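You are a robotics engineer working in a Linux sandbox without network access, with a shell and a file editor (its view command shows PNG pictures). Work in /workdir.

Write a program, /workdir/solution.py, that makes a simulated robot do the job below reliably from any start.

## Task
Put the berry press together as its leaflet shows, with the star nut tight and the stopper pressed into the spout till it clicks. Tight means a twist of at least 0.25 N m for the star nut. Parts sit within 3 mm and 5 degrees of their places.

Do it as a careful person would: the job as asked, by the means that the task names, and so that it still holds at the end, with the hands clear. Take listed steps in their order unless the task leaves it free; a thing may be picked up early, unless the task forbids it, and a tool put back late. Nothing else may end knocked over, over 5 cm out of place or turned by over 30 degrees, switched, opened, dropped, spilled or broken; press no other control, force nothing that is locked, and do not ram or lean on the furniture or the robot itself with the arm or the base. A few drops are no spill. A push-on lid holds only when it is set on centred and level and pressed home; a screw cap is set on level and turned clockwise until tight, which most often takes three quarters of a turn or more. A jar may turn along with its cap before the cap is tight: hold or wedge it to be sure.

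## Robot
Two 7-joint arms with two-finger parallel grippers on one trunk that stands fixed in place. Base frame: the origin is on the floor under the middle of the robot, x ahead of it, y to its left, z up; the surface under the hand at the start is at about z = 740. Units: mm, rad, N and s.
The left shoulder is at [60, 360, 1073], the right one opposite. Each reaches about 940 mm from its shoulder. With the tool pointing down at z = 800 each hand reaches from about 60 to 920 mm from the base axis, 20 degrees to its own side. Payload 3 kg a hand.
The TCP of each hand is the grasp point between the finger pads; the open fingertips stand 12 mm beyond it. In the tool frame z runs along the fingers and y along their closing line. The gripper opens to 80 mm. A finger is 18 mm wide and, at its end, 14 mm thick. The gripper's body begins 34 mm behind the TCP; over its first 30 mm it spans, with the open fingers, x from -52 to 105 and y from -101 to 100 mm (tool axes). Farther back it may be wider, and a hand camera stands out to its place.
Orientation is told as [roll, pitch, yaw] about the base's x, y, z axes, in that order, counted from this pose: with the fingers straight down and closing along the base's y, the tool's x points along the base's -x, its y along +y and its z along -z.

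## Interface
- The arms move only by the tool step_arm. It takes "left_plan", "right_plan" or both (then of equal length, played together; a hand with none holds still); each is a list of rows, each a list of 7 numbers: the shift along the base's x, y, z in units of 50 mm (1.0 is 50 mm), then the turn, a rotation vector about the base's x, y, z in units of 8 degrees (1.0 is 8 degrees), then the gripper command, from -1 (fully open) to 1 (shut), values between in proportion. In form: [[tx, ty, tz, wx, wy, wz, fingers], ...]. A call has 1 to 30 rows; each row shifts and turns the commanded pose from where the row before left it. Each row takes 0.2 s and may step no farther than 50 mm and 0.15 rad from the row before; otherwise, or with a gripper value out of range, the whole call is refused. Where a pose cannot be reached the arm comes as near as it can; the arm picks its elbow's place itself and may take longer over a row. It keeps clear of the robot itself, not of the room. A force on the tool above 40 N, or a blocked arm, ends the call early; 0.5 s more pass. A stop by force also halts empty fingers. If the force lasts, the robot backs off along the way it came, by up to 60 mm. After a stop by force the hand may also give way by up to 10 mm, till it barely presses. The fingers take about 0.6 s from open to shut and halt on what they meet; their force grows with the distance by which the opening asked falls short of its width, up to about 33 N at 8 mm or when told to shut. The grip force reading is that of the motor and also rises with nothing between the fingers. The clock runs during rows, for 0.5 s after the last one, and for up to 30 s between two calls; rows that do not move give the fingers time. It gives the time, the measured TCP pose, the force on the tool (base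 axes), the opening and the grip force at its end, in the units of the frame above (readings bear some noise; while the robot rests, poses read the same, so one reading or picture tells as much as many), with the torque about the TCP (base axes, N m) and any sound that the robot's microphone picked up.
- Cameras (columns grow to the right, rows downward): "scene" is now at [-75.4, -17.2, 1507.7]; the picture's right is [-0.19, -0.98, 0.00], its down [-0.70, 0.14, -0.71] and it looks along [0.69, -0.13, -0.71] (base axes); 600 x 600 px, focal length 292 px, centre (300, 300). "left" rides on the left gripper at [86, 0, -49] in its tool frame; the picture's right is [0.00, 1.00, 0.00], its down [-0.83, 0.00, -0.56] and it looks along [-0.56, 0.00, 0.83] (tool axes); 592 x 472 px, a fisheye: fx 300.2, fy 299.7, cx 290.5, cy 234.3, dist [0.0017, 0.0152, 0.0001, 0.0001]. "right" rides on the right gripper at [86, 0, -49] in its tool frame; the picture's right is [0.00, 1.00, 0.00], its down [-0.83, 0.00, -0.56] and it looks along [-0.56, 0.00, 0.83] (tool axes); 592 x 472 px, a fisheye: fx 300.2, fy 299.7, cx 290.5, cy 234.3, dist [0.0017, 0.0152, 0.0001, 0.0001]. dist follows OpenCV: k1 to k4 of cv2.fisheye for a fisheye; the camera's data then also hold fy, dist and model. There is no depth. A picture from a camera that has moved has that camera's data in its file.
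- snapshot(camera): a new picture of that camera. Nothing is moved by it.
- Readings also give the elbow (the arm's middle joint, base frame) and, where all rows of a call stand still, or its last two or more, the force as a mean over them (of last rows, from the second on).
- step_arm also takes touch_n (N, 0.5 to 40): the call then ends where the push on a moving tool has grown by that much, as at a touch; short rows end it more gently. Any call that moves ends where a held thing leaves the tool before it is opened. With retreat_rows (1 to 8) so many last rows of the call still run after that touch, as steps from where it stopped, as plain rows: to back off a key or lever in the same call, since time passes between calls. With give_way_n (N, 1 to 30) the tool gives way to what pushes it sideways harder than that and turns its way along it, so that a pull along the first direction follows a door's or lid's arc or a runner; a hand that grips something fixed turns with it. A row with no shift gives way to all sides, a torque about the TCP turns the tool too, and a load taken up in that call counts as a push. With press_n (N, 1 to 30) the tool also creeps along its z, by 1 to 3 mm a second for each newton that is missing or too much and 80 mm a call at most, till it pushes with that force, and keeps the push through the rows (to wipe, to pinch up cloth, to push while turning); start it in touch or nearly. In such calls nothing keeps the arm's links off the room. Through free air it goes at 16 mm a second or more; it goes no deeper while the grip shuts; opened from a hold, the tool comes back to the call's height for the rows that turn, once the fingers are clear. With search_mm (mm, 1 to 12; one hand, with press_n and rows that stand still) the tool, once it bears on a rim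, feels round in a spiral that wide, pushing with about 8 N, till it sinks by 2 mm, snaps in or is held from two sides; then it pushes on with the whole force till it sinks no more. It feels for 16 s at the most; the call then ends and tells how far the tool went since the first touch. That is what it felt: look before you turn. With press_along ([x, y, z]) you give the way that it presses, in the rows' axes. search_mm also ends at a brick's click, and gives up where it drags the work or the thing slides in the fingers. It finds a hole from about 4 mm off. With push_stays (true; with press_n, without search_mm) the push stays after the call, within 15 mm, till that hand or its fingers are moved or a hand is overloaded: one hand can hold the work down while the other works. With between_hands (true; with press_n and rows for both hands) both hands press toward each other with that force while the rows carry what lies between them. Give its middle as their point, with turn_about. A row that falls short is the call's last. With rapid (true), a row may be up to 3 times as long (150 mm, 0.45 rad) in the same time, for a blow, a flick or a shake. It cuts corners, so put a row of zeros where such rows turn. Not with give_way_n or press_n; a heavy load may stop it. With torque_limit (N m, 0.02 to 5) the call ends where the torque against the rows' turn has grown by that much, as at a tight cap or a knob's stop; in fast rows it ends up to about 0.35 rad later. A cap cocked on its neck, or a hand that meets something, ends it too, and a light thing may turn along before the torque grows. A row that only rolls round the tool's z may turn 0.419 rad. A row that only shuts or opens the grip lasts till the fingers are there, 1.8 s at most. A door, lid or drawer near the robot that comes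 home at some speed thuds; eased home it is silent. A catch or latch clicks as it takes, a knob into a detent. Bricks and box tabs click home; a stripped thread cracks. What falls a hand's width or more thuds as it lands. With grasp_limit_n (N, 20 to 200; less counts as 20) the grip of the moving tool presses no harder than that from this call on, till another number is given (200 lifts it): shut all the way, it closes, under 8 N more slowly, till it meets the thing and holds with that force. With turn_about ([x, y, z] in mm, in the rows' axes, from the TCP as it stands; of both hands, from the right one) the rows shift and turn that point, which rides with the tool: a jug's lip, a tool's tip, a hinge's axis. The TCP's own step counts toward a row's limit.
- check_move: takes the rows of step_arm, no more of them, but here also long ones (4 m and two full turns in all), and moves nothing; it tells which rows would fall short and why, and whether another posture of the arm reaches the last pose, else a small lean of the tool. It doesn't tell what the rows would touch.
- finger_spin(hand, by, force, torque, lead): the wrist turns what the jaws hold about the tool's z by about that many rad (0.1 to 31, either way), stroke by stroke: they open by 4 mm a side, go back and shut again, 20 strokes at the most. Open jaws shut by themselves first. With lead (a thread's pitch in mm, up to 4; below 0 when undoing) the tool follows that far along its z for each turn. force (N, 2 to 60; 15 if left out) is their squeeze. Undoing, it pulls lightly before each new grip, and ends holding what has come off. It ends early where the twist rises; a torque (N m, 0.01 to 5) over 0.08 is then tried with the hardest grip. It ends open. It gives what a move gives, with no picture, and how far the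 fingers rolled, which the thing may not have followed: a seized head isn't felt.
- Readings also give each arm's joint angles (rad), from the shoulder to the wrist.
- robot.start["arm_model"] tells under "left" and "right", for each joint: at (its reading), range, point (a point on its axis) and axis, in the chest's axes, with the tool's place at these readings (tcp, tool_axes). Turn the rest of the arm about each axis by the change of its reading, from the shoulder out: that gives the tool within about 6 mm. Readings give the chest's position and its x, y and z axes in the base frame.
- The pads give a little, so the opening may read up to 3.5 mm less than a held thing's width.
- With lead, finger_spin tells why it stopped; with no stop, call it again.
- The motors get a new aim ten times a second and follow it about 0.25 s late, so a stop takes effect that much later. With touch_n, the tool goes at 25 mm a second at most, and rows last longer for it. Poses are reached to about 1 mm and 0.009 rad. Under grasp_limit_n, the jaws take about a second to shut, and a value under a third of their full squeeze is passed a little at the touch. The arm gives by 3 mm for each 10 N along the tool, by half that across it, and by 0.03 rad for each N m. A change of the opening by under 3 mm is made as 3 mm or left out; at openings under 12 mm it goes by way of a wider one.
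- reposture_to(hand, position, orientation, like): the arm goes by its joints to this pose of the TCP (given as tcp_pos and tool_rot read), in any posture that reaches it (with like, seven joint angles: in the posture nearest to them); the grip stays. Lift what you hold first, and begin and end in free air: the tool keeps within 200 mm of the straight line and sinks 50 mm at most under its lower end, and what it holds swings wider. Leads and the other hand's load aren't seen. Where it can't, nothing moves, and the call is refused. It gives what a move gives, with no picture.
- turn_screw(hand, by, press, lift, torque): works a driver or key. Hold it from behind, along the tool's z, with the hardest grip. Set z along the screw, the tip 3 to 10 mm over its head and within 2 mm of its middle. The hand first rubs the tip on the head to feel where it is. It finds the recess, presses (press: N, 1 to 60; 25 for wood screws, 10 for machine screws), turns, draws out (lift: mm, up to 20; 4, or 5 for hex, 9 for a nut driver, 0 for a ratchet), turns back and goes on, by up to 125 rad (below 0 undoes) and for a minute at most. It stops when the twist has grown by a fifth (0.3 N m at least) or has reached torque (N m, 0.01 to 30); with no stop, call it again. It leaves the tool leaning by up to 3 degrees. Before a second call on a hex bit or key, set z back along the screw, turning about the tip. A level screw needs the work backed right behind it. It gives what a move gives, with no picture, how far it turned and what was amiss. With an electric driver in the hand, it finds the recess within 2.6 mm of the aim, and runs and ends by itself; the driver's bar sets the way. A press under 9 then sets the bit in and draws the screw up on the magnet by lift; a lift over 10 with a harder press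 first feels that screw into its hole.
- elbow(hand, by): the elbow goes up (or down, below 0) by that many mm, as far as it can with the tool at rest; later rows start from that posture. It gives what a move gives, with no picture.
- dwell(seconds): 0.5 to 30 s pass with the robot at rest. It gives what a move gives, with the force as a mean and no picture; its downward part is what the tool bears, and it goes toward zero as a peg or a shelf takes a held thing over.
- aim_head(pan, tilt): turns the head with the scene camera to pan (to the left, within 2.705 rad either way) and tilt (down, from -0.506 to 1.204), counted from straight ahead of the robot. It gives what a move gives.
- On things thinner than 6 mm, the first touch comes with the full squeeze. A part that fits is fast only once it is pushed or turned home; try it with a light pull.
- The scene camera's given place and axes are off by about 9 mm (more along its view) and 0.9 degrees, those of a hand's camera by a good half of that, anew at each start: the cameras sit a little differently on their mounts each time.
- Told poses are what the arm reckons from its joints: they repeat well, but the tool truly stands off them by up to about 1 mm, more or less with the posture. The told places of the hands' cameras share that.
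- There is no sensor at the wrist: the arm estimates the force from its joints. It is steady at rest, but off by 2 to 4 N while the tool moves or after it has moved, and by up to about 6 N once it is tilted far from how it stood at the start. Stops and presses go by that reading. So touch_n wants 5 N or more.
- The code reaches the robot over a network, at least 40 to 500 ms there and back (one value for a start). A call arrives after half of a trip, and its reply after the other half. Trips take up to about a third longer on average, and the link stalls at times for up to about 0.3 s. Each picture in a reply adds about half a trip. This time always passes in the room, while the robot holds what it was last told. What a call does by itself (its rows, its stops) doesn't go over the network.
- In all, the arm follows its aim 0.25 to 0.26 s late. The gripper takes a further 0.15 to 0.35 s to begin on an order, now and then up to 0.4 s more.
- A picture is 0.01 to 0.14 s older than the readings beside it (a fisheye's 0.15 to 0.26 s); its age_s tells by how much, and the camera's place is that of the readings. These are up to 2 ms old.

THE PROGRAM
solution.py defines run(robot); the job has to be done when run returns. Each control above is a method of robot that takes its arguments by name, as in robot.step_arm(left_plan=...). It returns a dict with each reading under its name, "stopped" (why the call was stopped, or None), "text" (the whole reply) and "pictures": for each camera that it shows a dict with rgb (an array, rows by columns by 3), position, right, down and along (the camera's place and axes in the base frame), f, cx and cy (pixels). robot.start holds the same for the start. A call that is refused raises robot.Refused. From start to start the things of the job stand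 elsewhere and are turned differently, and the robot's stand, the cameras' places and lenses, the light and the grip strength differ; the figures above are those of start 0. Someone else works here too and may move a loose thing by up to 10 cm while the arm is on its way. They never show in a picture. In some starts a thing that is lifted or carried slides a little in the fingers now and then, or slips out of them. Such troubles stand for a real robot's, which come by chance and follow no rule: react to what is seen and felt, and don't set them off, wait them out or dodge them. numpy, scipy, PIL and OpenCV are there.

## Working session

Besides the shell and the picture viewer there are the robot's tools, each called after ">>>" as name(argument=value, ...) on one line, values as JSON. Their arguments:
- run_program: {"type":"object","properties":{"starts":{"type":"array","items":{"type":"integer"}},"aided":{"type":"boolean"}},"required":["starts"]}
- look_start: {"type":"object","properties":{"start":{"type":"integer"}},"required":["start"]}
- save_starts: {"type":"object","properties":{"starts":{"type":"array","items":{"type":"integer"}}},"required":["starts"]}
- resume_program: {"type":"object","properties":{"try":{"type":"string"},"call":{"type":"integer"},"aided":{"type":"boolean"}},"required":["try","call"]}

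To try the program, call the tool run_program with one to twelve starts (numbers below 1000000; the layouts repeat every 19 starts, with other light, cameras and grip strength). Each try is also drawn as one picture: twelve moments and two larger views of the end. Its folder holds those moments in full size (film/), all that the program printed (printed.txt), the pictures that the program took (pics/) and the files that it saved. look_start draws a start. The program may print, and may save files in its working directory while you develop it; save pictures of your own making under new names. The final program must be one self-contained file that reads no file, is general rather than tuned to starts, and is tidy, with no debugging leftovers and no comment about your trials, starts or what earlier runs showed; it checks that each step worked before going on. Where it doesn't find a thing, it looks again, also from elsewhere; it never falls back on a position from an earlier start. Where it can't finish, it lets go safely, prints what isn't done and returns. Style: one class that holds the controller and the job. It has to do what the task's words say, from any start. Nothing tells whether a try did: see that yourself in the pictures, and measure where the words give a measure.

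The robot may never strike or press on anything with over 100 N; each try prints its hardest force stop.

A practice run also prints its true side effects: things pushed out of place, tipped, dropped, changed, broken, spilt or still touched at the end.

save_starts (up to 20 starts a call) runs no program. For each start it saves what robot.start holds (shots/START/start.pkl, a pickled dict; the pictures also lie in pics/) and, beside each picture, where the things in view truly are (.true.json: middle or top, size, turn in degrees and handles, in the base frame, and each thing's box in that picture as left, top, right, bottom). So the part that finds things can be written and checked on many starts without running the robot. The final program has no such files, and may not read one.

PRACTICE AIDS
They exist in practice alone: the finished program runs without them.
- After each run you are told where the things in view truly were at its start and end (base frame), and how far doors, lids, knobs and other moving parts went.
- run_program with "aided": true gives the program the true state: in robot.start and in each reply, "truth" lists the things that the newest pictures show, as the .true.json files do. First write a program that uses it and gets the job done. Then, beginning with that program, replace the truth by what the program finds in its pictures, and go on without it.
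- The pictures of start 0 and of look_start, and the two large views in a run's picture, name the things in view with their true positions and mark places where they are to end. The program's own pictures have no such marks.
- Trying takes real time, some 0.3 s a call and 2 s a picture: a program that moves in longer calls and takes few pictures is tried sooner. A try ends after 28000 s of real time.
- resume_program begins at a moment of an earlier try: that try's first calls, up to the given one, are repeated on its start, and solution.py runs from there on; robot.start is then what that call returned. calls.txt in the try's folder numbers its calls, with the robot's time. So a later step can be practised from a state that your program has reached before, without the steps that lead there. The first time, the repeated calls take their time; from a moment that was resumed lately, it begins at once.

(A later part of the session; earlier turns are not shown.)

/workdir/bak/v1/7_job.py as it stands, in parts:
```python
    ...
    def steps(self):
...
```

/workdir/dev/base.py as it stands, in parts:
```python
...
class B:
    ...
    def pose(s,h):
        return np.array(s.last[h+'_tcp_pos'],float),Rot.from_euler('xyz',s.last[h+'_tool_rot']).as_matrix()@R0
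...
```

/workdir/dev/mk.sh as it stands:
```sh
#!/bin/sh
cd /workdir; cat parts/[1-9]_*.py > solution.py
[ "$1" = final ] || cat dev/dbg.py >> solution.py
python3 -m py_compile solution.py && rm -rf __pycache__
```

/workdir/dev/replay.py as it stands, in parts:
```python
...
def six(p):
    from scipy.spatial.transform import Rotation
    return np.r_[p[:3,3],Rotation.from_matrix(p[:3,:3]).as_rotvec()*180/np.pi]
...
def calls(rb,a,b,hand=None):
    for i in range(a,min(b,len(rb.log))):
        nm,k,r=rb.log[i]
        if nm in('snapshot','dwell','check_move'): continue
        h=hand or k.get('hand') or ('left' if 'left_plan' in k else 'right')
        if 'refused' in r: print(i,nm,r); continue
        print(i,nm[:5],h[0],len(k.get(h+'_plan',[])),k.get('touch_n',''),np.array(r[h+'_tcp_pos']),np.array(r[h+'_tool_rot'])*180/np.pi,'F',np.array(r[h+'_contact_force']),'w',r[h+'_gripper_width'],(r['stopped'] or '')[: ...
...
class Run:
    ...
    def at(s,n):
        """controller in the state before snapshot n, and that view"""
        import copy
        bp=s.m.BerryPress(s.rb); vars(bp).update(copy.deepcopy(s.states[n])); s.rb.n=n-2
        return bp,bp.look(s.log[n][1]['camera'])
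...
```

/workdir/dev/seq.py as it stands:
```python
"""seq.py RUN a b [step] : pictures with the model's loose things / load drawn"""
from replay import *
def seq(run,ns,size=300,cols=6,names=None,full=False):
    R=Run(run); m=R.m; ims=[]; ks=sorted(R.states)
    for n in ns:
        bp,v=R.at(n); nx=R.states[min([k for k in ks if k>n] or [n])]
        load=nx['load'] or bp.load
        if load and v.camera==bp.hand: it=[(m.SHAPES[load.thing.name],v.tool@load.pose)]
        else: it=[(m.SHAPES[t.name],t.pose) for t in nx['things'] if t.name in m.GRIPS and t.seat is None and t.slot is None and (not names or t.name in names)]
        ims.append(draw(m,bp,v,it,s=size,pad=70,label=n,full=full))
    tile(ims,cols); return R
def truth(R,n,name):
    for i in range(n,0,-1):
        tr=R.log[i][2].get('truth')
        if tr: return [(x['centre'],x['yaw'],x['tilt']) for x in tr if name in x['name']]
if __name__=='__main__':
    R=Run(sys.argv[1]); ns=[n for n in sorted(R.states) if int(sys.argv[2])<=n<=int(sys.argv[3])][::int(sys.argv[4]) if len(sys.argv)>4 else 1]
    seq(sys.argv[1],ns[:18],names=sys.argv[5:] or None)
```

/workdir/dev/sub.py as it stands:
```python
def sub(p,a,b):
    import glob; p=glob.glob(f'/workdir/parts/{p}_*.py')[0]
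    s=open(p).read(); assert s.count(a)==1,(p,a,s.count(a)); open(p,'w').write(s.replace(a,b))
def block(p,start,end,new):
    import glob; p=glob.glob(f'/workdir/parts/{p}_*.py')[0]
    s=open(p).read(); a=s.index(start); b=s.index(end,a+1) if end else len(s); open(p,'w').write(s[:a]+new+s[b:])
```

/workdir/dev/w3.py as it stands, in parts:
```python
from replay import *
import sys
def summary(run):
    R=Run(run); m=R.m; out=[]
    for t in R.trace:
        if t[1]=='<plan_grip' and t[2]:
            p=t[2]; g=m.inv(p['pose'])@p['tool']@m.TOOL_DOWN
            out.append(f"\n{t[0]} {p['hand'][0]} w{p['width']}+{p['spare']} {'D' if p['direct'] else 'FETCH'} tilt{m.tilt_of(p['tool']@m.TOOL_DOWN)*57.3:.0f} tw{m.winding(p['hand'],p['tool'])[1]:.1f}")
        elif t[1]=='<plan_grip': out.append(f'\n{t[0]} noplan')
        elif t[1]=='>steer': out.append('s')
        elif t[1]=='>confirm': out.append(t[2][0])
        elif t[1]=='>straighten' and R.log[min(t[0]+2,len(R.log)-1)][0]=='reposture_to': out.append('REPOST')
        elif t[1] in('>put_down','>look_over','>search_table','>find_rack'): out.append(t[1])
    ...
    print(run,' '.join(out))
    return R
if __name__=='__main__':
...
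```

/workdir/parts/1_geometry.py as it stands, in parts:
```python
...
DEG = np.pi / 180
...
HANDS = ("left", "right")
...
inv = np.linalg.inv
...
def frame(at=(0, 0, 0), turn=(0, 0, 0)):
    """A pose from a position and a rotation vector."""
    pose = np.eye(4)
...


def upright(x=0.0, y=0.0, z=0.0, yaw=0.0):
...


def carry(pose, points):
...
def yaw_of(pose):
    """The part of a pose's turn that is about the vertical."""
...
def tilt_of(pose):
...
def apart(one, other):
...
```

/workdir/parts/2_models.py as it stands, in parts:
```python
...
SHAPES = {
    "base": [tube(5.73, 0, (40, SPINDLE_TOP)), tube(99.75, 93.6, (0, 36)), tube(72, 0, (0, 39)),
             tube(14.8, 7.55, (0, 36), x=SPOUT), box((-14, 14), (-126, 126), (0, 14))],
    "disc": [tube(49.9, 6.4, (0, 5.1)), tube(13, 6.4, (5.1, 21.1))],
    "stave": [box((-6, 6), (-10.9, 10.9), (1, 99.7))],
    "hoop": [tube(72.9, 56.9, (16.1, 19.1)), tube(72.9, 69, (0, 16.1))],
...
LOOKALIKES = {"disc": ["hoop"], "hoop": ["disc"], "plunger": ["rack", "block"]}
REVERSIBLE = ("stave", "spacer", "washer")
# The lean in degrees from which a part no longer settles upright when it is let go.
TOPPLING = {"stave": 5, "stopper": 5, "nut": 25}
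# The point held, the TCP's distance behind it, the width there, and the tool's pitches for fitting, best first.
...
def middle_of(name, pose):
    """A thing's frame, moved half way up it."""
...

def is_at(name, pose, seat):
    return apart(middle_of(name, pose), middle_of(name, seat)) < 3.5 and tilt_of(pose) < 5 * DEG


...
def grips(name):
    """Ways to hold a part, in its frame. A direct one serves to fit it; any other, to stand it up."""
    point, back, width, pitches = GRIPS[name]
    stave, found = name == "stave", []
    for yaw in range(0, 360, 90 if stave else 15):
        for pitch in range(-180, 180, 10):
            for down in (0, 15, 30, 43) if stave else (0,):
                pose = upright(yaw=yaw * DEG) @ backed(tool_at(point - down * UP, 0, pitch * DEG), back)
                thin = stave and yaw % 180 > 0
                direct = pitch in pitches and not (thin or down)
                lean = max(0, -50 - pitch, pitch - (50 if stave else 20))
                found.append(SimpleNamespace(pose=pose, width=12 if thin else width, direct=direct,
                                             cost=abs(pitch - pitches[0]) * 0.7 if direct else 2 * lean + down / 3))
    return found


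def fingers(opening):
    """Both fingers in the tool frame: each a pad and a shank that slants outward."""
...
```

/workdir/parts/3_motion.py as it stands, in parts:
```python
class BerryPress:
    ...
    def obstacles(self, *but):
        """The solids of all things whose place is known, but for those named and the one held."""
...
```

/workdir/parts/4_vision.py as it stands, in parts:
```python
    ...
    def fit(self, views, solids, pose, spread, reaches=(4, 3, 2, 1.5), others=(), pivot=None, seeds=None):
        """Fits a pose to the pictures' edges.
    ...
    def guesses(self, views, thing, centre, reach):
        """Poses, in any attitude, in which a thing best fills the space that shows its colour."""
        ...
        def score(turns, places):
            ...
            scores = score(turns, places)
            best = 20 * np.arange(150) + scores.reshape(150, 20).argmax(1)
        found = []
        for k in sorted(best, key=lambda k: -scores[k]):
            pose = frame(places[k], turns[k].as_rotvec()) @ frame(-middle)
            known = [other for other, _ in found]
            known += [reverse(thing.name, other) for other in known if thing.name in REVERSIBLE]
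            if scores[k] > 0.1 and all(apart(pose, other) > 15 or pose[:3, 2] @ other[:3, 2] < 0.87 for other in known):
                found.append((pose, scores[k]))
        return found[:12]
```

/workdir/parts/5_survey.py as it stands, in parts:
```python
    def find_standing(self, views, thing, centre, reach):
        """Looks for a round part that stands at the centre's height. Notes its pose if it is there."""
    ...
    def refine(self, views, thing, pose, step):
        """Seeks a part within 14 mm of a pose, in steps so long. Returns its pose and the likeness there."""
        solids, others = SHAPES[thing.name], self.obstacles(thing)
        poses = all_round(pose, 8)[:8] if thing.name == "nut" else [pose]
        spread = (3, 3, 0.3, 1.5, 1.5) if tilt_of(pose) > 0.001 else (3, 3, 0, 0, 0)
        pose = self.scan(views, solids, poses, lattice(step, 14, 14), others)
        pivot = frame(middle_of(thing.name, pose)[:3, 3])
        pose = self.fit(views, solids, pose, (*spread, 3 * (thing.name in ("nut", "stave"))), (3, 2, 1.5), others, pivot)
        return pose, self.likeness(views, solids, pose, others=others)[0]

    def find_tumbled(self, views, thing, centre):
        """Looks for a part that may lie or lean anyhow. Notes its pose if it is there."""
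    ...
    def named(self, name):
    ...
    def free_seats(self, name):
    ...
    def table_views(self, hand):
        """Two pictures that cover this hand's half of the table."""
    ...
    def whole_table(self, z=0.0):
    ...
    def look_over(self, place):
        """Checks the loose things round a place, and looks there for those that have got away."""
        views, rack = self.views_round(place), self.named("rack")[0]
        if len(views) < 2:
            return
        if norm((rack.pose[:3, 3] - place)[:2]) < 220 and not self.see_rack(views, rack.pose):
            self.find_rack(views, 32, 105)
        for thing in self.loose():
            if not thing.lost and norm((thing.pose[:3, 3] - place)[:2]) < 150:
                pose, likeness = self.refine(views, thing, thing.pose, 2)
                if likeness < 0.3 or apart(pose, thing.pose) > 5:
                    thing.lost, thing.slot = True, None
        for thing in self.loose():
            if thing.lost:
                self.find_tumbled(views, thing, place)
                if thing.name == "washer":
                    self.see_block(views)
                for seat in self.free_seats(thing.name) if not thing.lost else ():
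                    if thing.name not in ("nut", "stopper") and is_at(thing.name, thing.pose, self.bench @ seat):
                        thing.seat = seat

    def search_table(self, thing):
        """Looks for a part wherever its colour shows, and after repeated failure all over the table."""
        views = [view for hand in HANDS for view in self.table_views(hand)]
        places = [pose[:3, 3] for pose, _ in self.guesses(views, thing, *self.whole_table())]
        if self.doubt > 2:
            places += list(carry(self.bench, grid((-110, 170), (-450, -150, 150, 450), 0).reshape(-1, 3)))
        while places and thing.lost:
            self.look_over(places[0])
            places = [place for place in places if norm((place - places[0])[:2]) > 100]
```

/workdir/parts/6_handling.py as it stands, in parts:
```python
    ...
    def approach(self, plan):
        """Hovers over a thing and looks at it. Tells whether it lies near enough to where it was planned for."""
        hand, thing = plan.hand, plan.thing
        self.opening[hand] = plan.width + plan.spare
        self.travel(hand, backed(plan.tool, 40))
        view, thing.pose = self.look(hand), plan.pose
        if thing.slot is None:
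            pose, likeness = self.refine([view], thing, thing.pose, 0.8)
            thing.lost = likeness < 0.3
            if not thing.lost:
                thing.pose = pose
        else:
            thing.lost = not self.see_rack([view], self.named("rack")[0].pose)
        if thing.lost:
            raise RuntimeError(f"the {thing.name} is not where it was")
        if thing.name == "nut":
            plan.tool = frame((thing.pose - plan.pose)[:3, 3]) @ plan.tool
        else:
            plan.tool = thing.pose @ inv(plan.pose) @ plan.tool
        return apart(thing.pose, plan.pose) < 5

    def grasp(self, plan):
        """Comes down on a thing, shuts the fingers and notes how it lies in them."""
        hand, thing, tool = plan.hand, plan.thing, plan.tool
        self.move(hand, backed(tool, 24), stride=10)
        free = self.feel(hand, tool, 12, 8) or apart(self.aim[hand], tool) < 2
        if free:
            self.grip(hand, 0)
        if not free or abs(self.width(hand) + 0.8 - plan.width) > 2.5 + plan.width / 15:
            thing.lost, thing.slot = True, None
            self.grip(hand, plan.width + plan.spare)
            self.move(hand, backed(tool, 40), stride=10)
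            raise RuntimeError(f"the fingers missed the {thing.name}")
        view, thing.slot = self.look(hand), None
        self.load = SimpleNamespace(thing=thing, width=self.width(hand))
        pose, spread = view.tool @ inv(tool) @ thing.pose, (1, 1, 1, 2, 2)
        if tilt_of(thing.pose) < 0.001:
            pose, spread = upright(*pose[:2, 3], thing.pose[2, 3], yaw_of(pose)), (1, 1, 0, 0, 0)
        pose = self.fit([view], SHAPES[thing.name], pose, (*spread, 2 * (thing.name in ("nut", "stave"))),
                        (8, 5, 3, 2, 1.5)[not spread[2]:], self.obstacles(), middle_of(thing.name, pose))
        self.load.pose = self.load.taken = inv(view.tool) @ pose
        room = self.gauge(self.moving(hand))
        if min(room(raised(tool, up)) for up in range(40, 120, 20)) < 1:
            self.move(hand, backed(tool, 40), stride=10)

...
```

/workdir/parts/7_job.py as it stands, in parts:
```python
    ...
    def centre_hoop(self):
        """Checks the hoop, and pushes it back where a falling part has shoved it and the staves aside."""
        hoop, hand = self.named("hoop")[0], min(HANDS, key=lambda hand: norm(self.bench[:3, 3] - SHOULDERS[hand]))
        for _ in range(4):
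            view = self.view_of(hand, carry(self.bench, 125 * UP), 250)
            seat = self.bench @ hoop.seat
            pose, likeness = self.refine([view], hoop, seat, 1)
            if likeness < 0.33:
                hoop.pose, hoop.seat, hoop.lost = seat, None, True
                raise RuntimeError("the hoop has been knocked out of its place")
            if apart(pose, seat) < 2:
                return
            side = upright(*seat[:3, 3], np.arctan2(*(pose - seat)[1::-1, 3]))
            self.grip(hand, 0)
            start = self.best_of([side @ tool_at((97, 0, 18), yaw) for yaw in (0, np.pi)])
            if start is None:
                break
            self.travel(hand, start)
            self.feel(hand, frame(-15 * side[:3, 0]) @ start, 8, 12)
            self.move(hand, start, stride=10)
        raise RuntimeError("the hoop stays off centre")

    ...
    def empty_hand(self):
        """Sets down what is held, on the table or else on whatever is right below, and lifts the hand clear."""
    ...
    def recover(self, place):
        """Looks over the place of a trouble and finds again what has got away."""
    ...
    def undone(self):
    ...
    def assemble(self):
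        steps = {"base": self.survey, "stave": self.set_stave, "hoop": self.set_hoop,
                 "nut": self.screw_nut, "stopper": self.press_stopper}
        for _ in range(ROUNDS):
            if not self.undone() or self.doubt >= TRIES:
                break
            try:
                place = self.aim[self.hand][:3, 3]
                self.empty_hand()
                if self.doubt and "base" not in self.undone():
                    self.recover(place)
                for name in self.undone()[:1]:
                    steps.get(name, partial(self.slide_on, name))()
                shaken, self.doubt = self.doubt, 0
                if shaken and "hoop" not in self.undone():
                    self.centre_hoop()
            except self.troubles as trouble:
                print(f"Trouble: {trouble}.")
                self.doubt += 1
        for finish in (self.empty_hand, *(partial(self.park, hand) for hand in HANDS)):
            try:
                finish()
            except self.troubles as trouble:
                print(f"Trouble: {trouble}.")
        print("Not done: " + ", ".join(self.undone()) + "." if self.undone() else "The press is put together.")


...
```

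```bash
cd /workdir/dev && python3 - <<'E'
from seq import *
R=Run('032_start14')
last=None
for i,(nm,k,r) in enumerate(R.log):
    tr=r.get('truth')
    if tr:
        st=[(x['name'],np.round(x['centre']).astype(int).tolist(),round(x['tilt'])) for x in tr if ('stave' in x['name'] or 'hoop' in x['name'] or 'plunger' in x['name']) and np.hypot(x['centre'][0]-560,x['centre'][1]+10)<110 and (x['tilt']>3 or ('stave' in x['name'] and abs(x['centre'][2]-812)>2))]
        if st!=last and 500<i<800: print(i,st)
        last=st
calls(R.rb,570,592)
E
```

```text
503 [('oak stave', [590, 43, 824], 0)]
504 []
518 [('oak stave', [560, 50, 842], 0)]
519 [('oak stave', [559, 50, 842], 0)]
521 [('oak stave', [560, 50, 837], 0)]
524 [('oak stave', [560, 50, 825], 0)]
525 []
540 [('oak stave', [609, 18, 812], 4), ('oak stave', [560, -67, 812], 4)]
569 []
576 [('oak stave', [597, -59, 838], 1), ('basket hoop', [562, -10, 878], 4)]
577 [('oak stave', [597, -59, 838], 1), ('basket hoop', [562, -10, 877], 4)]
579 [('oak stave', [593, -62, 834], 2), ('basket hoop', [560, -11, 874], 5)]
580 [('oak stave', [593, -62, 834], 2), ('basket hoop', [561, -11, 874], 5)]
582 [('oak stave', [596, -60, 843], 2), ('basket hoop', [562, -10, 883], 4)]
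583 [('oak stave', [596, -59, 843], 2), ('basket hoop', [562, -10, 883], 4)]
585 [('oak stave', [596, -60, 830], 2), ('basket hoop', [561, -11, 870], 4)]
586 [('oak stave', [527, 43, 813], 4), ('oak stave', [591, -58, 830], 6), ('basket hoop', [554, -7, 865], 9)]
587 [('oak stave', [527, 42, 813], 4), ('oak stave', [591, -58, 830], 6), ('basket hoop', [554, -7, 865], 9)]
589 [('oak stave', [531, -59, 812], 4), ('oak stave', [533, 39, 813], 6), ('oak stave', [557, -47, 796], 90), ('basket hoop', [533, -10, 845], 46)]
619 [('oak stave', [531, -59, 812], 4), ('oak stave', [533, 39, 812], 6), ('oak stave', [557, -47, 796], 90), ('basket hoop', [533, -10, 845], 46)]
620 [('oak stave', [560, 47, 812], 4), ('oak stave', [532, -61, 812], 4), ('oak stave', [533, 39, 812], 5), ('oak stave', [557, -47, 796], 90), ('basket hoop', [530, -12, 847], 42)]
624 [('oak stave', [557, -47, 796], 90)]
770 [('oak stave', [557, -48, 796], 90)]
576 step_ l 4  [594.5 -64.4 895.5] [ 0.8  49.73 30.71] F [-1.2  1.1 -0.6] w 16.4  
579 step_ l 4  [593.4 -65.8 892.6] [ 0.92 52.48 30.31] F [-1.8  0.3 -1. ] w 16.4  
582 step_ l 4  [594.  -65.5 901.3] [ 1.38 49.22 30.88] F [-1.1  2.5 -1.4] w 16.4  
585 step_ l 10 8 [593.7 -65.7 888.2] [ 1.32 49.27 30.83] F [-3.2 -0.3  4.5] w 16.4  
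586 step_ l 1  [593.8 -65.5 888.2] [ 1.49 49.22 31.  ] F [-2.5  0.6  2.8] w 34.4  
589 step_ l 4  [593.8 -65.5 926.4] [ 1.49 49.22 31.  ] F [-1.2  1.3  0.6] w 34.4  
```

```bash
cd /workdir/dev && python3 - <<'E'
from seq import *
R=Run('032_start14')
for n in (545,560,568,570,576): print(n,truth(R,n,'hoop'))
print(truth(R,560,'stave'))
for t in R.trace:
    if 540<=t[0]<=570 and t[1]=='like' and t[2]==['hoop']: print(t[0],round(t[3],2),six(t[4]))
for n in sorted(R.states):
    if 555<n<575: print(n,[(six(t.pose),t.lost,t.seat is not None) for t in R.states[n]['things'] if t.name=='hoop'])
calls(R.rb,563,577)
E
cat ../runs/032_start1/printed.txt | cut -c1-150 | head -30;  python3 w3.py 032_start1 | cut -c1-220 | tail -22
```

```text
545 [([556.0, -7.0, 856.0], 17.0, 0)]
560 [([556.0, -7.0, 856.0], 17.0, 0)]
568 [([556.0, -7.0, 856.0], 17.0, 0)]
570 [([558.0, -8.0, 856.0], 16.0, 1)]
576 [([562.0, -10.0, 878.0], 21.0, 4)]
[([560.0, 50.0, 812.0], 179.0, 0), ([609.0, 18.0, 812.0], 120.0, 4), ([619.0, -10.0, 812.0], 90.0, 2), ([530.0, -62.0, 812.0], 150.0, 0), ([590.0, 42.0, 812.0], 150.0, 0), ([610.0, -40.0, 812.0], -120.0, 2), ([508.0, -40.0, 812.0], -60.0, 0), ([500.0, -10.0, 812.0], 90.0, 0), ([530.0, 42.0, 812.0], -150.0, 0), ([508.0, 20.0, 812.0], -120.0, 0), ([589.0, -60.0, 812.0], 30.0, 2), ([560.0, -67.0, 812.0], 180.0, 4)]
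561 0.68 [557.55  -8.84 847.34  -3.16  -2.12  38.86]
561 0.81 [556.87  -7.81 846.42  -0.05  -0.36  38.89]
561 0.33 [556.82  -7.61 867.85 175.01 -41.43   5.37]
561 0.44 [ 556.64   -7.87  881.51 -174.91   41.38   -0.89]
561 0.19 [ 558.21   -6.62  843.81 -151.76  -26.67  -37.72]
561 0.21 [ 557.27   -7.38  847.21 -151.69  -26.5   -38.41]
561 0.33 [ 558.31   -6.86  855.42  -65.07 -146.81   29.99]
561 0.34 [ 558.35   -7.08  855.27  -65.61 -148.5    28.8 ]
561 0.23 [545.65   6.43 825.24  35.57 -44.5  162.27]
561 0.26 [544.8    7.17 823.79  36.61 -43.08 162.84]
561 0.22 [ 555.33  -10.29  841.31   29.67 -140.93   16.78]
561 0.22 [ 555.43  -11.39  841.55   29.89 -140.65   17.69]
561 0.24 [535.32 -25.9  810.26 -54.88   6.96 -95.1 ]
561 0.34 [527.85 -29.8  800.95 -54.07   6.86 -95.31]
561 0.28 [ 551.55   -3.62  832.16  -45.22 -133.89  -24.35]
561 0.27 [ 552.29   -3.7   832.87  -44.79 -133.69  -23.56]
561 0.2 [569.41 -11.11 829.74 -26.29 -37.    75.73]
561 0.2 [567.65 -10.36 832.74 -25.99 -36.56  75.82]
561 0.18 [561.07  -9.69 838.41 109.1   93.37  49.99]
561 0.19 [560.5   -9.53 838.84 109.28  92.75  48.74]
561 0.09 [563.83 -16.67 845.03   1.86 -68.97 -90.92]
561 0.11 [561.4  -13.13 848.05   2.01 -68.92 -90.85]
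561 0.13 [575.62  13.53 819.81  26.98 -46.17  43.96]
561 0.18 [577.41  18.59 817.97  27.44 -47.45  43.66]
566 0.78 [557.5   -6.57 846.66  -0.26  -0.16  38.89]
557 [(array([560.  , -10.13, 873.12,  -0.18,   0.09,  29.77]), True, False)]
561 [(array([560.  , -10.13, 873.12,  -0.18,   0.09,  29.77]), True, False)]
566 [(array([556.87,  -7.81, 846.42,  -0.05,  -0.36,  38.89]), False, False)]
571 [(array([557.5 ,  -6.57, 846.66,  -0.26,  -0.16,  38.89]), np.False_, False)]
564 step_ l 16  [612.6 -53.7 895. ] [ 0.11 49.79 23.89] F [-0.8  3.  -0.1] w 34.0  
567 step_ l 3  [602.4 -57.  884.5] [-0.63 49.96 23.43] F [-0.8  0.8 -0.8] w 34.0  
568 step_ l 11 8 [586.8 -65.1 869.2] [-0.63 49.96 23.43] F [-1.4  1.3  0. ] w 34.0  
569 step_ l 1  [586.5 -65.6 870. ] [-0.57 50.08 23.49] F [-1.1 -0.9  2.4] w 16.4  
576 step_ l 4  [594.5 -64.4 895.5] [ 0.8  49.73 30.71] F [-1.2  1.1 -0.6] w 16.4  
Trouble: test drop of the stave at [659. 243. 807.].
Trouble: test drop of the hoop at [627.  76. 946.].
Trouble: test drop of the plunger at [625.  58. 946.].
Trouble: no hand can get at the plunger.
Trouble: no hand can get at the plunger.
Trouble: no hand can get at the plunger.
Trouble: test drop of the spacer at [466.  51. 852.].
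Trouble: test drop of the washer at [577. 152. 947.].
Trouble: the hoop stays off centre.
Trouble: test drop of the nut at [609. 351. 860.].
Trouble: test drop of the stopper at [621. 251. 869.].
Trouble: the stopper is not where it was.
The press is put together.
314 l w22+4.5 D tilt0 tw-0.0 s stave 
345 l w22+18 D tilt0 tw-0.1 s stave 
366 l w22+18 D tilt0 tw-0.1 s stave 
390 l w22+18 D tilt0 tw-0.1 s stave 
412 r w16+18 D tilt50 tw0.7 !enter@422 test drop of the hoop at [627.  76. 946.] >look_over 
446 r w16+18 D tilt48 tw0.6 s hoop 
472 r w34+18 D tilt0 tw-0.2 !enter@482 test drop of the plunger at [625.  58. 946.] >look_over >search_table >look_over !take@537 no hand can get at the plunger >look_over >search_table REPOST >look_over !take@594 no han
978 r w34+18 D tilt0 tw0.2 s plunger 
1012 l w46+18 D tilt0 tw-0.1 !enter@1022 test drop of the spacer at [466.  51. 852.] >look_over 
1044 l w46+18 D tilt0 tw-1.2 s spacer 
1070 r w46+18 D tilt0 tw-0.1 s spacer 
1093 l w36+18 D tilt0 tw0.7 !enter@1103 test drop of the washer at [577. 152. 947.] >look_over REPOST 
1127 l w36+18 D tilt0 tw-0.8 s washer >look_over 
1201 l w52+18 D tilt0 tw-1.2 !enter@1211 test drop of the nut at [609. 351. 860.] !screw_nut@1211 test drop of the nut at [609. 351. 860.] >look_over 
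1233 l w52+18 FETCH tilt19 tw-0.0 >put_down 
1250 l w52+18 D tilt0 tw-0.8 s nut 
1277 l w22+18 D tilt20 tw-2.7 !enter@1287 test drop of the stopper at [621. 251. 869.] !press_stopper@1287 test drop of the stopper at [621. 251. 869.] >look_over 
1309 l w22+18 D tilt20 tw-1.8 !take@1312 the stopper is not where it was !press_stopper@1312 the stopper is not where it was >look_over 
1335 l w22+18 FETCH tilt10 tw-1.3 >put_down 
1353 r w22+18 FETCH tilt33 tw1.1 
1357 r w22+18 FETCH tilt33 tw1.1 >put_down REPOST 
1377 l w22+18 D tilt20 tw1.7 s REPOST
```

```bash
cd /workdir/dev && python3 - <<'E'
from seq import *
R=Run('032_start1')
on=False
for t in R.trace:
    if t[1]=='>centre_hoop': on=True
    if on and (t[1] in('>centre_hoop','<centre_hoop','!centre_hoop','<best_of') or t[1]=='like'): print(t[0],t[1],(round(t[3],2),six(t[4]),truth(R,t[0],'hoop')) if t[1]=='like' else '')
    if t[1] in('<centre_hoop','!centre_hoop'): on=False
calls(R.rb,1146,1185)
E
```

```text
465 >centre_hoop 
469 like (0.77, array([610.36, 139.41, 846.  ,   0.  ,   0.  ,   0.02]), [([611.0, 140.0, 856.0], -33.0, 0)])
469 <centre_hoop 
998 >centre_hoop 
1002 like (0.76, array([610.64, 140.84, 846.  ,   0.  ,   0.  ,   0.02]), [([611.0, 142.0, 856.0], -33.0, 0)])
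1004 <best_of 
1010 like (0.77, array([608.7 , 138.28, 846.  ,   0.  ,   0.  ,   0.02]), [([609.0, 139.0, 856.0], -33.0, 0)])
1010 <centre_hoop 
1064 >centre_hoop 
1067 like (0.76, array([609.12, 137.94, 846.  ,   0.  ,   0.  ,   0.02]), [([609.0, 139.0, 856.0], -33.0, 0)])
1067 <centre_hoop 
1147 >centre_hoop 
1150 like (0.74, array([604.95, 141.03, 846.  ,   0.  ,   0.  ,   0.02]), [([605.0, 142.0, 856.0], -47.0, 0)])
1152 <best_of 
1158 like (0.74, array([605.93, 139.81, 846.  ,   0.  ,   0.  ,   0.02]), [([607.0, 141.0, 856.0], -48.0, 0)])
1160 <best_of 
1166 like (0.74, array([606.9 , 138.62, 846.  ,   0.  ,   0.  ,   0.02]), [([607.0, 139.0, 856.0], -49.0, 0)])
1168 <best_of 
1174 like (0.75, array([607.08, 138.54, 846.  ,   0.  ,   0.  ,   0.02]), [([608.0, 140.0, 856.0], -49.0, 0)])
1176 <best_of 
1179 !centre_hoop 
1272 >centre_hoop 
1275 like (0.74, array([607.43, 138.09, 846.  ,   0.  ,   0.  ,   0.02]), [([608.0, 139.0, 856.0], -49.0, 0)])
1275 <centre_hoop 
1413 >centre_hoop 
1418 like (0.74, array([607.27, 138.56, 846.  ,   0.  ,   0.  ,   0.02]), [([608.0, 139.0, 856.0], -49.0, 0)])
1418 <centre_hoop 
1148 step_ l 7  [ 555.   139.6 1023. ] [ 0.17 -0.29  0.11] F [ 1.5 -0.6 -1.7] w 52.5  
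1151 step_ l 1  [ 555.1  139.7 1023. ] [ 0.17 -0.29  0.11] F [ 1.5 -0.7 -1.5] w 0.0  
1153 step_ l 8  [522.6 182.6 864.1] [ -0.11   0.06 -25.78] F [-0.8 -1.1 -0.2] w 0.0  
1154 step_ l 10 12 [535.5 175.1 864.6] [ -0.11   0.06 -25.78] F [-2.3  0.  -2.1] w 0.0  
1155 step_ l 3  [522.3 182.  864.4] [ -0.11   0.06 -25.78] F [ 0.8 -0.8 -1.5] w 0.0  
1156 step_ l 8  [ 555.3  139.4 1023.1] [-0.11 -0.11  0.34] F [ 0.3  0.7 -1.8] w 0.0  
1159 step_ l 1  [ 555.2  139.6 1023.2] [-0.17 -0.11  0.23] F [ 0.2  0.8 -1.9] w 0.0  
1161 step_ l 8  [515.2 163.8 863.8] [ -0.11  -0.23 -14.21] F [-0.4  0.2  0.1] w 0.0  
1162 step_ l 10 12 [530.3 159.7 863.7] [ -0.11  -0.23 -14.21] F [-2.6 -0.5 -1.1] w 0.0  
1163 step_ l 3  [515.8 163.7 863.6] [ -0.11  -0.23 -14.21] F [ 1.3  0.  -1.6] w 0.0  
1164 step_ l 8  [ 554.9  139.2 1022.6] [0. 0. 0.] F [-1.6  0.9 -1.4] w 0.0  
1167 step_ l 1  [ 554.9  139.3 1022.7] [0. 0. 0.] F [-1.7  0.6 -1.4] w 0.0  
1169 step_ l 8  [513.9 124.9 863.9] [0.   0.11 8.88] F [-0.8 -0.7  0.4] w 0.0  
1170 step_ l 10 12 [528.9 127.7 864.2] [0.   0.11 8.88] F [-2.3 -0.9  0.4] w 0.0  
1171 step_ l 3  [514.4 124.8 863.8] [0.   0.11 8.88] F [ 0.3 -0.5 -1. ] w 0.0  
1172 step_ l 8  [ 555.7  139.9 1022.3] [ 0.11 -0.11 -0.11] F [-1.9 -1.5 -1.6] w 0.0  
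1175 step_ l 1  [ 555.5  139.7 1022.3] [ 0.11 -0.11 -0.11] F [-1.9 -1.6 -1.5] w 0.0  
1177 step_ l 8  [514.6 120.3 863.8] [ 0.17  0.   11.4 ] F [-0.4  0.3 -0.9] w 0.0  
1178 step_ l 10 12 [529.3 123.8 863.7] [ 0.17  0.11 11.52] F [-2.1 -0.9 -1. ] w 0.0  
1179 step_ l 3  [515.  120.4 864.1] [ 0.17  0.   11.52] F [ 0.4 -0.9 -0.2] w 0.0  
1180 step_ l 2  [515.  120.4 894.4] [ 0.17  0.   11.52] F [ 0.1 -0.5 -3.4] w 0.0  
1182 step_ l 7  [461.7 120.3 959.5] [-0.29 24.98 -0.11] F [ 0.7  0.5 -1. ] w 80.0  
```

```bash
cd /workdir/dev && python3 - <<'E'
from sub import *
sub(2,'''def is_at(name, pose, seat):
    return apart(middle_of(name, pose), middle_of(name, seat)) < 3.5 and tilt_of(pose) < 5 * DEG''','''def is_at(name, pose, seat, within=3.5):
    return apart(middle_of(name, pose), middle_of(name, seat)) < within and tilt_of(pose) < 5 * DEG''')
sub(5,'''                for seat in self.free_seats(thing.name) if not thing.lost else ():
                    if thing.name not in ("nut", "stopper") and is_at(thing.name, thing.pose, self.bench @ seat):
                        thing.seat = seat
''','''                if not thing.lost:
                    self.note_seat(thing)

    def note_seat(self, thing):
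        """Notes a part that has fallen into its seat, if it needs no more than that. The hoop is centred later."""
        for seat in self.free_seats(thing.name) if thing.name not in ("nut", "stopper") else ():
            if is_at(thing.name, thing.pose, self.bench @ seat, 9 if thing.name == "hoop" else 3.5):
                thing.seat = seat
''')
sub(7,'''                place = self.aim[self.hand][:3, 3]
                self.empty_hand()
                if self.doubt and "base" not in self.undone():
                    self.recover(place)
                for name in self.undone()[:1]:
                    steps.get(name, partial(self.slide_on, name))()
''','''                name, place = self.undone()[0], self.aim[self.hand][:3, 3]
                self.empty_hand()
                if self.doubt and name != "base":
                    self.recover(place)
                if self.free_seats(name):
                    steps.get(name, partial(self.slide_on, name))()
''')
sub(7,"frame(-15 * side[:3, 0])","frame(-16.5 * side[:3, 0])")
from seq import *
for run,name in (('032_start1','plunger'),('032_start7','plunger'),('032_start17','plunger'),('032_start5','disc'),('032_start17','disc'),('032_start7','disc')):
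    R=Run(run); print(run,name,R.states[max(R.states)]['bench'][:3,3].round())
    last=None
    for n in sorted(R.states):
        th=[t for t in R.states[n]['things'] if t.name==name]
        if not th: continue
        t=th[0]; tr=truth(R,n,name); cur_=(t.lost,tuple(six(t.pose).round()),t.seat is not None)
        if cur_!=last and n>45: print('  ',n,'lost' if t.lost else '','seat' if t.seat is not None else '',R.m.middle_of(name,t.pose)[:3,3].round(),round(np.degrees(R.m.tilt_of(t.pose))),tr)
        last=cur_
E
```

```text
032_start1 plunger [609. 139. 740.]
   50   [ 698. -322.  766.] 0 [([699.0, -322.0, 766.0], -19.0, 0)]
   488 lost  [625.  58. 972.] 0 [([672.0, -155.0, 766.0], 176.0, 0)]
   981   [ 672. -155.  766.] 0 [([672.0, -155.0, 766.0], 176.0, 0)]
   998 lost  [610. 141. 867.] 0 [([611.0, 140.0, 827.0], -149.0, 0)]
   1002  seat [609. 140. 827.] 0 [([611.0, 140.0, 827.0], -149.0, 0)]
032_start7 plunger [459.  40. 740.]
   50   [ 356. -297.  766.] 0 [([356.0, -298.0, 766.0], 119.0, 0)]
   592 lost  [433. -43. 971.] 0 [([428.0, -106.0, 783.0], 172.0, 23)]
   701   [ 427. -104.  782.] 23 [([428.0, -106.0, 783.0], 172.0, 23)]
   706   [ 427. -105.  783.] 23 [([428.0, -106.0, 783.0], 172.0, 23)]
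   724 lost  [460.  41. 886.] 0 [([460.0, 40.0, 886.0], -175.0, 2)]
   756 lost  [467.  25. 845.] 147 [([460.0, 40.0, 886.0], -175.0, 2)]
   777 lost  [453.  36. 847.] 161 [([460.0, 40.0, 886.0], -175.0, 2)]
   798 lost  [465.  26. 847.] 150 [([460.0, 40.0, 886.0], -175.0, 2)]
   820   [459.  40. 886.] 2 [([460.0, 40.0, 886.0], -175.0, 2)]
   825   [460.  41. 887.] 2 [([460.0, 40.0, 887.0], -175.0, 2)]
   838 lost  [459.  41. 863.] 0 [([460.0, 40.0, 827.0], 0.0, 0)]
   842  seat [459.  41. 827.] 0 [([460.0, 40.0, 827.0], 0.0, 0)]
032_start17 plunger [559.  89. 740.]
   50   [ 438. -334.  766.] 0 [([439.0, -335.0, 766.0], 122.0, 0)]
   805 lost  [ 506. -100.  895.] 0 [([484.0, -180.0, 766.0], 134.0, 0)]
   859   [ 483. -179.  766.] 0 [([484.0, -180.0, 766.0], 134.0, 0)]
   876 lost  [560.  90. 867.] 0 [([560.0, 90.0, 827.0], 165.0, 0)]
   880  seat [560.  90. 827.] 0 [([560.0, 90.0, 827.0], 165.0, 0)]
032_start5 disc [460.  40. 740.]
   52   [257.  85. 751.] 0 [([257.0, 85.0, 750.0], 145.0, 0)]
   57   [258.  85. 751.] 0 [([257.0, 85.0, 751.0], 145.0, 0)]
   67 lost  [396.  54. 954.] 0 [([289.0, 139.0, 750.0], -43.0, 180)]
   88 lost  [290. 139. 751.] 180 [([289.0, 139.0, 750.0], -43.0, 180)]
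   109 lost  [290. 139. 751.] 180 [([289.0, 139.0, 750.0], -43.0, 180)]
   130 lost  [290. 139. 751.] 180 [([289.0, 139.0, 750.0], -43.0, 180)]
   151 lost  [290. 139. 751.] 180 [([289.0, 139.0, 750.0], -43.0, 180)]
   172 lost  [290. 139. 751.] 180 [([289.0, 139.0, 750.0], -43.0, 180)]
   193 lost  [290. 139. 751.] 180 [([289.0, 139.0, 750.0], -43.0, 180)]
032_start17 disc [559.  89. 740.]
   50   [429. -58. 751.] 0 [([429.0, -58.0, 750.0], -55.0, 0)]
   55   [429. -57. 751.] 0 [([429.0, -58.0, 751.0], -55.0, 0)]
   63 lost  [536.  63. 957.] 0 [([397.0, -206.0, 750.0], -41.0, 0)]
   289 lost  [577. 761. 823.] 82 [([397.0, -206.0, 750.0], -41.0, 0)]
   340 lost  [618. 738. 874.] 75 [([397.0, -206.0, 750.0], -41.0, 0)]
   403   [ 397. -205.  751.] 0 [([397.0, -206.0, 750.0], -41.0, 0)]
   408   [ 396. -206.  751.] 0 [([397.0, -206.0, 751.0], -41.0, 0)]
   420 lost  [559.  89. 882.] 0 [([561.0, 90.0, 790.0], 63.0, 0)]
   425  seat [559.  89. 791.] 0 [([561.0, 90.0, 790.0], 63.0, 0)]
032_start7 disc [459.  40. 740.]
   50   [ 340. -137.  751.] 0 [([403.0, -159.0, 750.0], 135.0, 0)]
   55 lost  [ 340. -137.  751.] 0 [([403.0, -159.0, 750.0], 135.0, 0)]
   76   [ 402. -158.  751.] 0 [([403.0, -159.0, 750.0], 135.0, 0)]
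   81   [ 402. -159.  751.] 0 [([403.0, -159.0, 751.0], 136.0, 0)]
   96 lost  [459.  40. 881.] 0 [([460.0, 40.0, 790.0], -151.0, 0)]
   101  seat [459.  40. 791.] 0 [([460.0, 40.0, 790.0], -151.0, 0)]
```

```bash
cd /workdir/dev && python3 - <<'E'
from sub import *
sub(4,'''                found.append((pose, scores[k]))
        return found[:12]
''','''                found.append((pose, scores[k]))
        unmoved = score(Rotation.from_matrix([thing.pose[:3, :3]]), carry(thing.pose, [middle]))[0]
        return found[:12] + [(thing.pose, unmoved)] * bool(unmoved > 0.1)
''')
sub(4,'''        return found


    def evidence''','''        return found

    def evidence''')
sub(5,'''        views = [view for hand in HANDS for view in self.table_views(hand)]
        places =''','''        views = [view for hand in HANDS for view in self.table_views(hand)]
        if thing.name != "stave":
            self.find_standing(views, thing, *self.whole_table())
        if not thing.lost:
            self.look_over(thing.pose[:3, 3])
        places =''')
from seq import *
import copy
# test find_standing in the search views, and the unmoved guess
for run,name in (('032_start1','plunger'),('032_start17','plunger'),('032_start17','disc'),('032_start7','plunger'),('032_start14','plunger'),('032_start11','spacer')):
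    R=Run(run); m=R.m
    starts=[t[0] for t in R.trace if t[1]=='>search_table' and t[2]==[name]][:2]
    for a in starts:
        ns=[n for n in sorted(R.states) if n>a][:4]
        views=[R.at(n)[1] for n in ns]; bp=R.at(ns[-1])[0]
        th=[t for t in bp.things if t.name==name and t.lost][0]
        bp.find_standing(views,th,*bp.whole_table())
        print(run,name,a,th.lost,th.pose[:3,3].round(),truth(R,ns[-1],name))
R=Run('032_start7'); m=R.m
for t in R.trace:
    if t[1]=='>find_tumbled' and 724<t[0]<830:
        ns=[n for n in sorted(R.states) if n<=t[0]][-5:]
        views=[R.at(n)[1] for n in ns]; bp=R.at(ns[-1])[0]
        th=bp.named('plunger')[0]; th.lost=True; th.pose=R.states[724]['things'][[x.name for x in bp.things].index('plunger')].pose
        g=bp.guesses(views,th,th.pose[:3,3],(170,170)); print([round(s,2) for p,s in g])
        bp.find_tumbled(views,th,th.pose[:3,3]); print(t[0],th.lost,six(th.pose))
E
```

```text
032_start1 plunger 506 False [ 672. -155.  740.] [([672.0, -155.0, 766.0], 176.0, 0)]
032_start1 plunger 561 False [ 671. -155.  740.] [([672.0, -155.0, 766.0], 176.0, 0)]
032_start17 plunger 821 False [ 483. -179.  740.] [([484.0, -180.0, 766.0], 134.0, 0)]
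032_start17 disc 79 False [ 396. -206.  740.] [([397.0, -206.0, 750.0], -41.0, 0)]
032_start17 disc 167 False [ 396. -206.  740.] [([397.0, -206.0, 750.0], -41.0, 0)]
032_start7 plunger 608 True [433. -44. 945.] [([428.0, -106.0, 783.0], 172.0, 23)]
032_start7 plunger 663 True [433. -44. 945.] [([428.0, -106.0, 783.0], 172.0, 23)]
032_start14 plunger 717 True [561. -11. 946.] [([532.0, -70.0, 891.0], -144.0, 0)]
032_start14 plunger 796 True [560. -11. 841.] [([560.0, -10.0, 832.0], -104.0, 2)]
032_start11 spacer 982 True [ 561. -112.  946.] [([776.0, -386.0, 751.0], -161.0, 0)]
032_start11 spacer 1086 True [560. -80. 788.] [([559.0, -110.0, 864.0], 154.0, 0)]
[np.float64(0.54), np.float64(0.53), np.float64(0.52), np.float64(0.52), np.float64(0.52), np.float64(0.52), np.float64(0.51), np.float64(0.51), np.float64(0.51), np.float64(0.51), np.float64(0.51), np.float64(0.51), np.float64(0.41)]
751 False [ 458.77   38.94  860.36   -2.24   -2.28 -179.97]
[np.float64(0.56), np.float64(0.54), np.float64(0.54), np.float64(0.52), np.float64(0.52), np.float64(0.52), np.float64(0.51), np.float64(0.51), np.float64(0.51), np.float64(0.5), np.float64(0.5), np.float64(0.5), np.float64(0.43)]
772 False [458.81  38.96 860.14  -2.19  -0.29 -98.76]
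[np.float64(0.53), np.float64(0.52), np.float64(0.52), np.float64(0.52), np.float64(0.52), np.float64(0.52), np.float64(0.51), np.float64(0.51), np.float64(0.5), np.float64(0.5), np.float64(0.49), np.float64(0.49), np.float64(0.44)]
793 False [458.62  38.88 860.33  -0.18   2.17  84.21]
[np.float64(0.53), np.float64(0.52), np.float64(0.52), np.float64(0.51), np.float64(0.51), np.float64(0.5), np.float64(0.5), np.float64(0.5), np.float64(0.5), np.float64(0.5), np.float64(0.5), np.float64(0.49), np.float64(0.41)]
814 False [458.7   38.96 860.26  -0.35   1.98  72.28]
```

```bash
cd /workdir/dev && python3 - <<'E'
from sub import *
sub(6,'''        pose, spread = view.tool @ inv(tool) @ thing.pose, (1, 1, 1, 2, 2)
        if tilt_of(thing.pose) < 0.001:
            pose, spread = upright(*pose[:2, 3], thing.pose[2, 3], yaw_of(pose)), (1, 1, 0, 0, 0)
        pose = self.fit([view], SHAPES[thing.name], pose, (*spread, 2 * (thing.name in ("nut", "stave"))),
                        (8, 5, 3, 2, 1.5)[not spread[2]:], self.obstacles(), middle_of(thing.name, pose))
''','''        pose, spread, reaches = view.tool @ inv(tool) @ thing.pose, (1, 1, 1, 2, 2), (8, 5, 3, 2, 1.5)
        if tilt_of(thing.pose) < 0.001:
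            pose = upright(*pose[:2, 3], thing.pose[2, 3], yaw_of(pose))
            spread, reaches = (1, 1, 0, 0, 0), reaches[1:]
        pose = self.fit([view], SHAPES[thing.name], pose, (*spread, 2 * (thing.name in ANGULAR)), reaches,
                        self.obstacles(), middle_of(thing.name, pose))
''')
sub(4,'''(*spread, 3 * (thing.name in ("nut", "stave")))''','''(*spread, 3 * (thing.name in ANGULAR))''')
sub(2,'''REVERSIBLE = ("stave", "spacer", "washer")
''','''REVERSIBLE = ("stave", "spacer", "washer")
ANGULAR = ("stave", "nut")
''')
E
sh mk.sh
```

```text
Traceback (most recent call last):
  File "<stdin>", line 14, in <module>
  File "/workdir/dev/sub.py", line 3, in sub
    s=open(p).read(); assert s.count(a)==1,(p,a,s.count(a)); open(p,'w').write(s.replace(a,b))
                             ^^^^^^^^^^^^^
AssertionError: ('/workdir/parts/4_vision.py', '(*spread, 3 * (thing.name in ("nut", "stave")))', 0)
```

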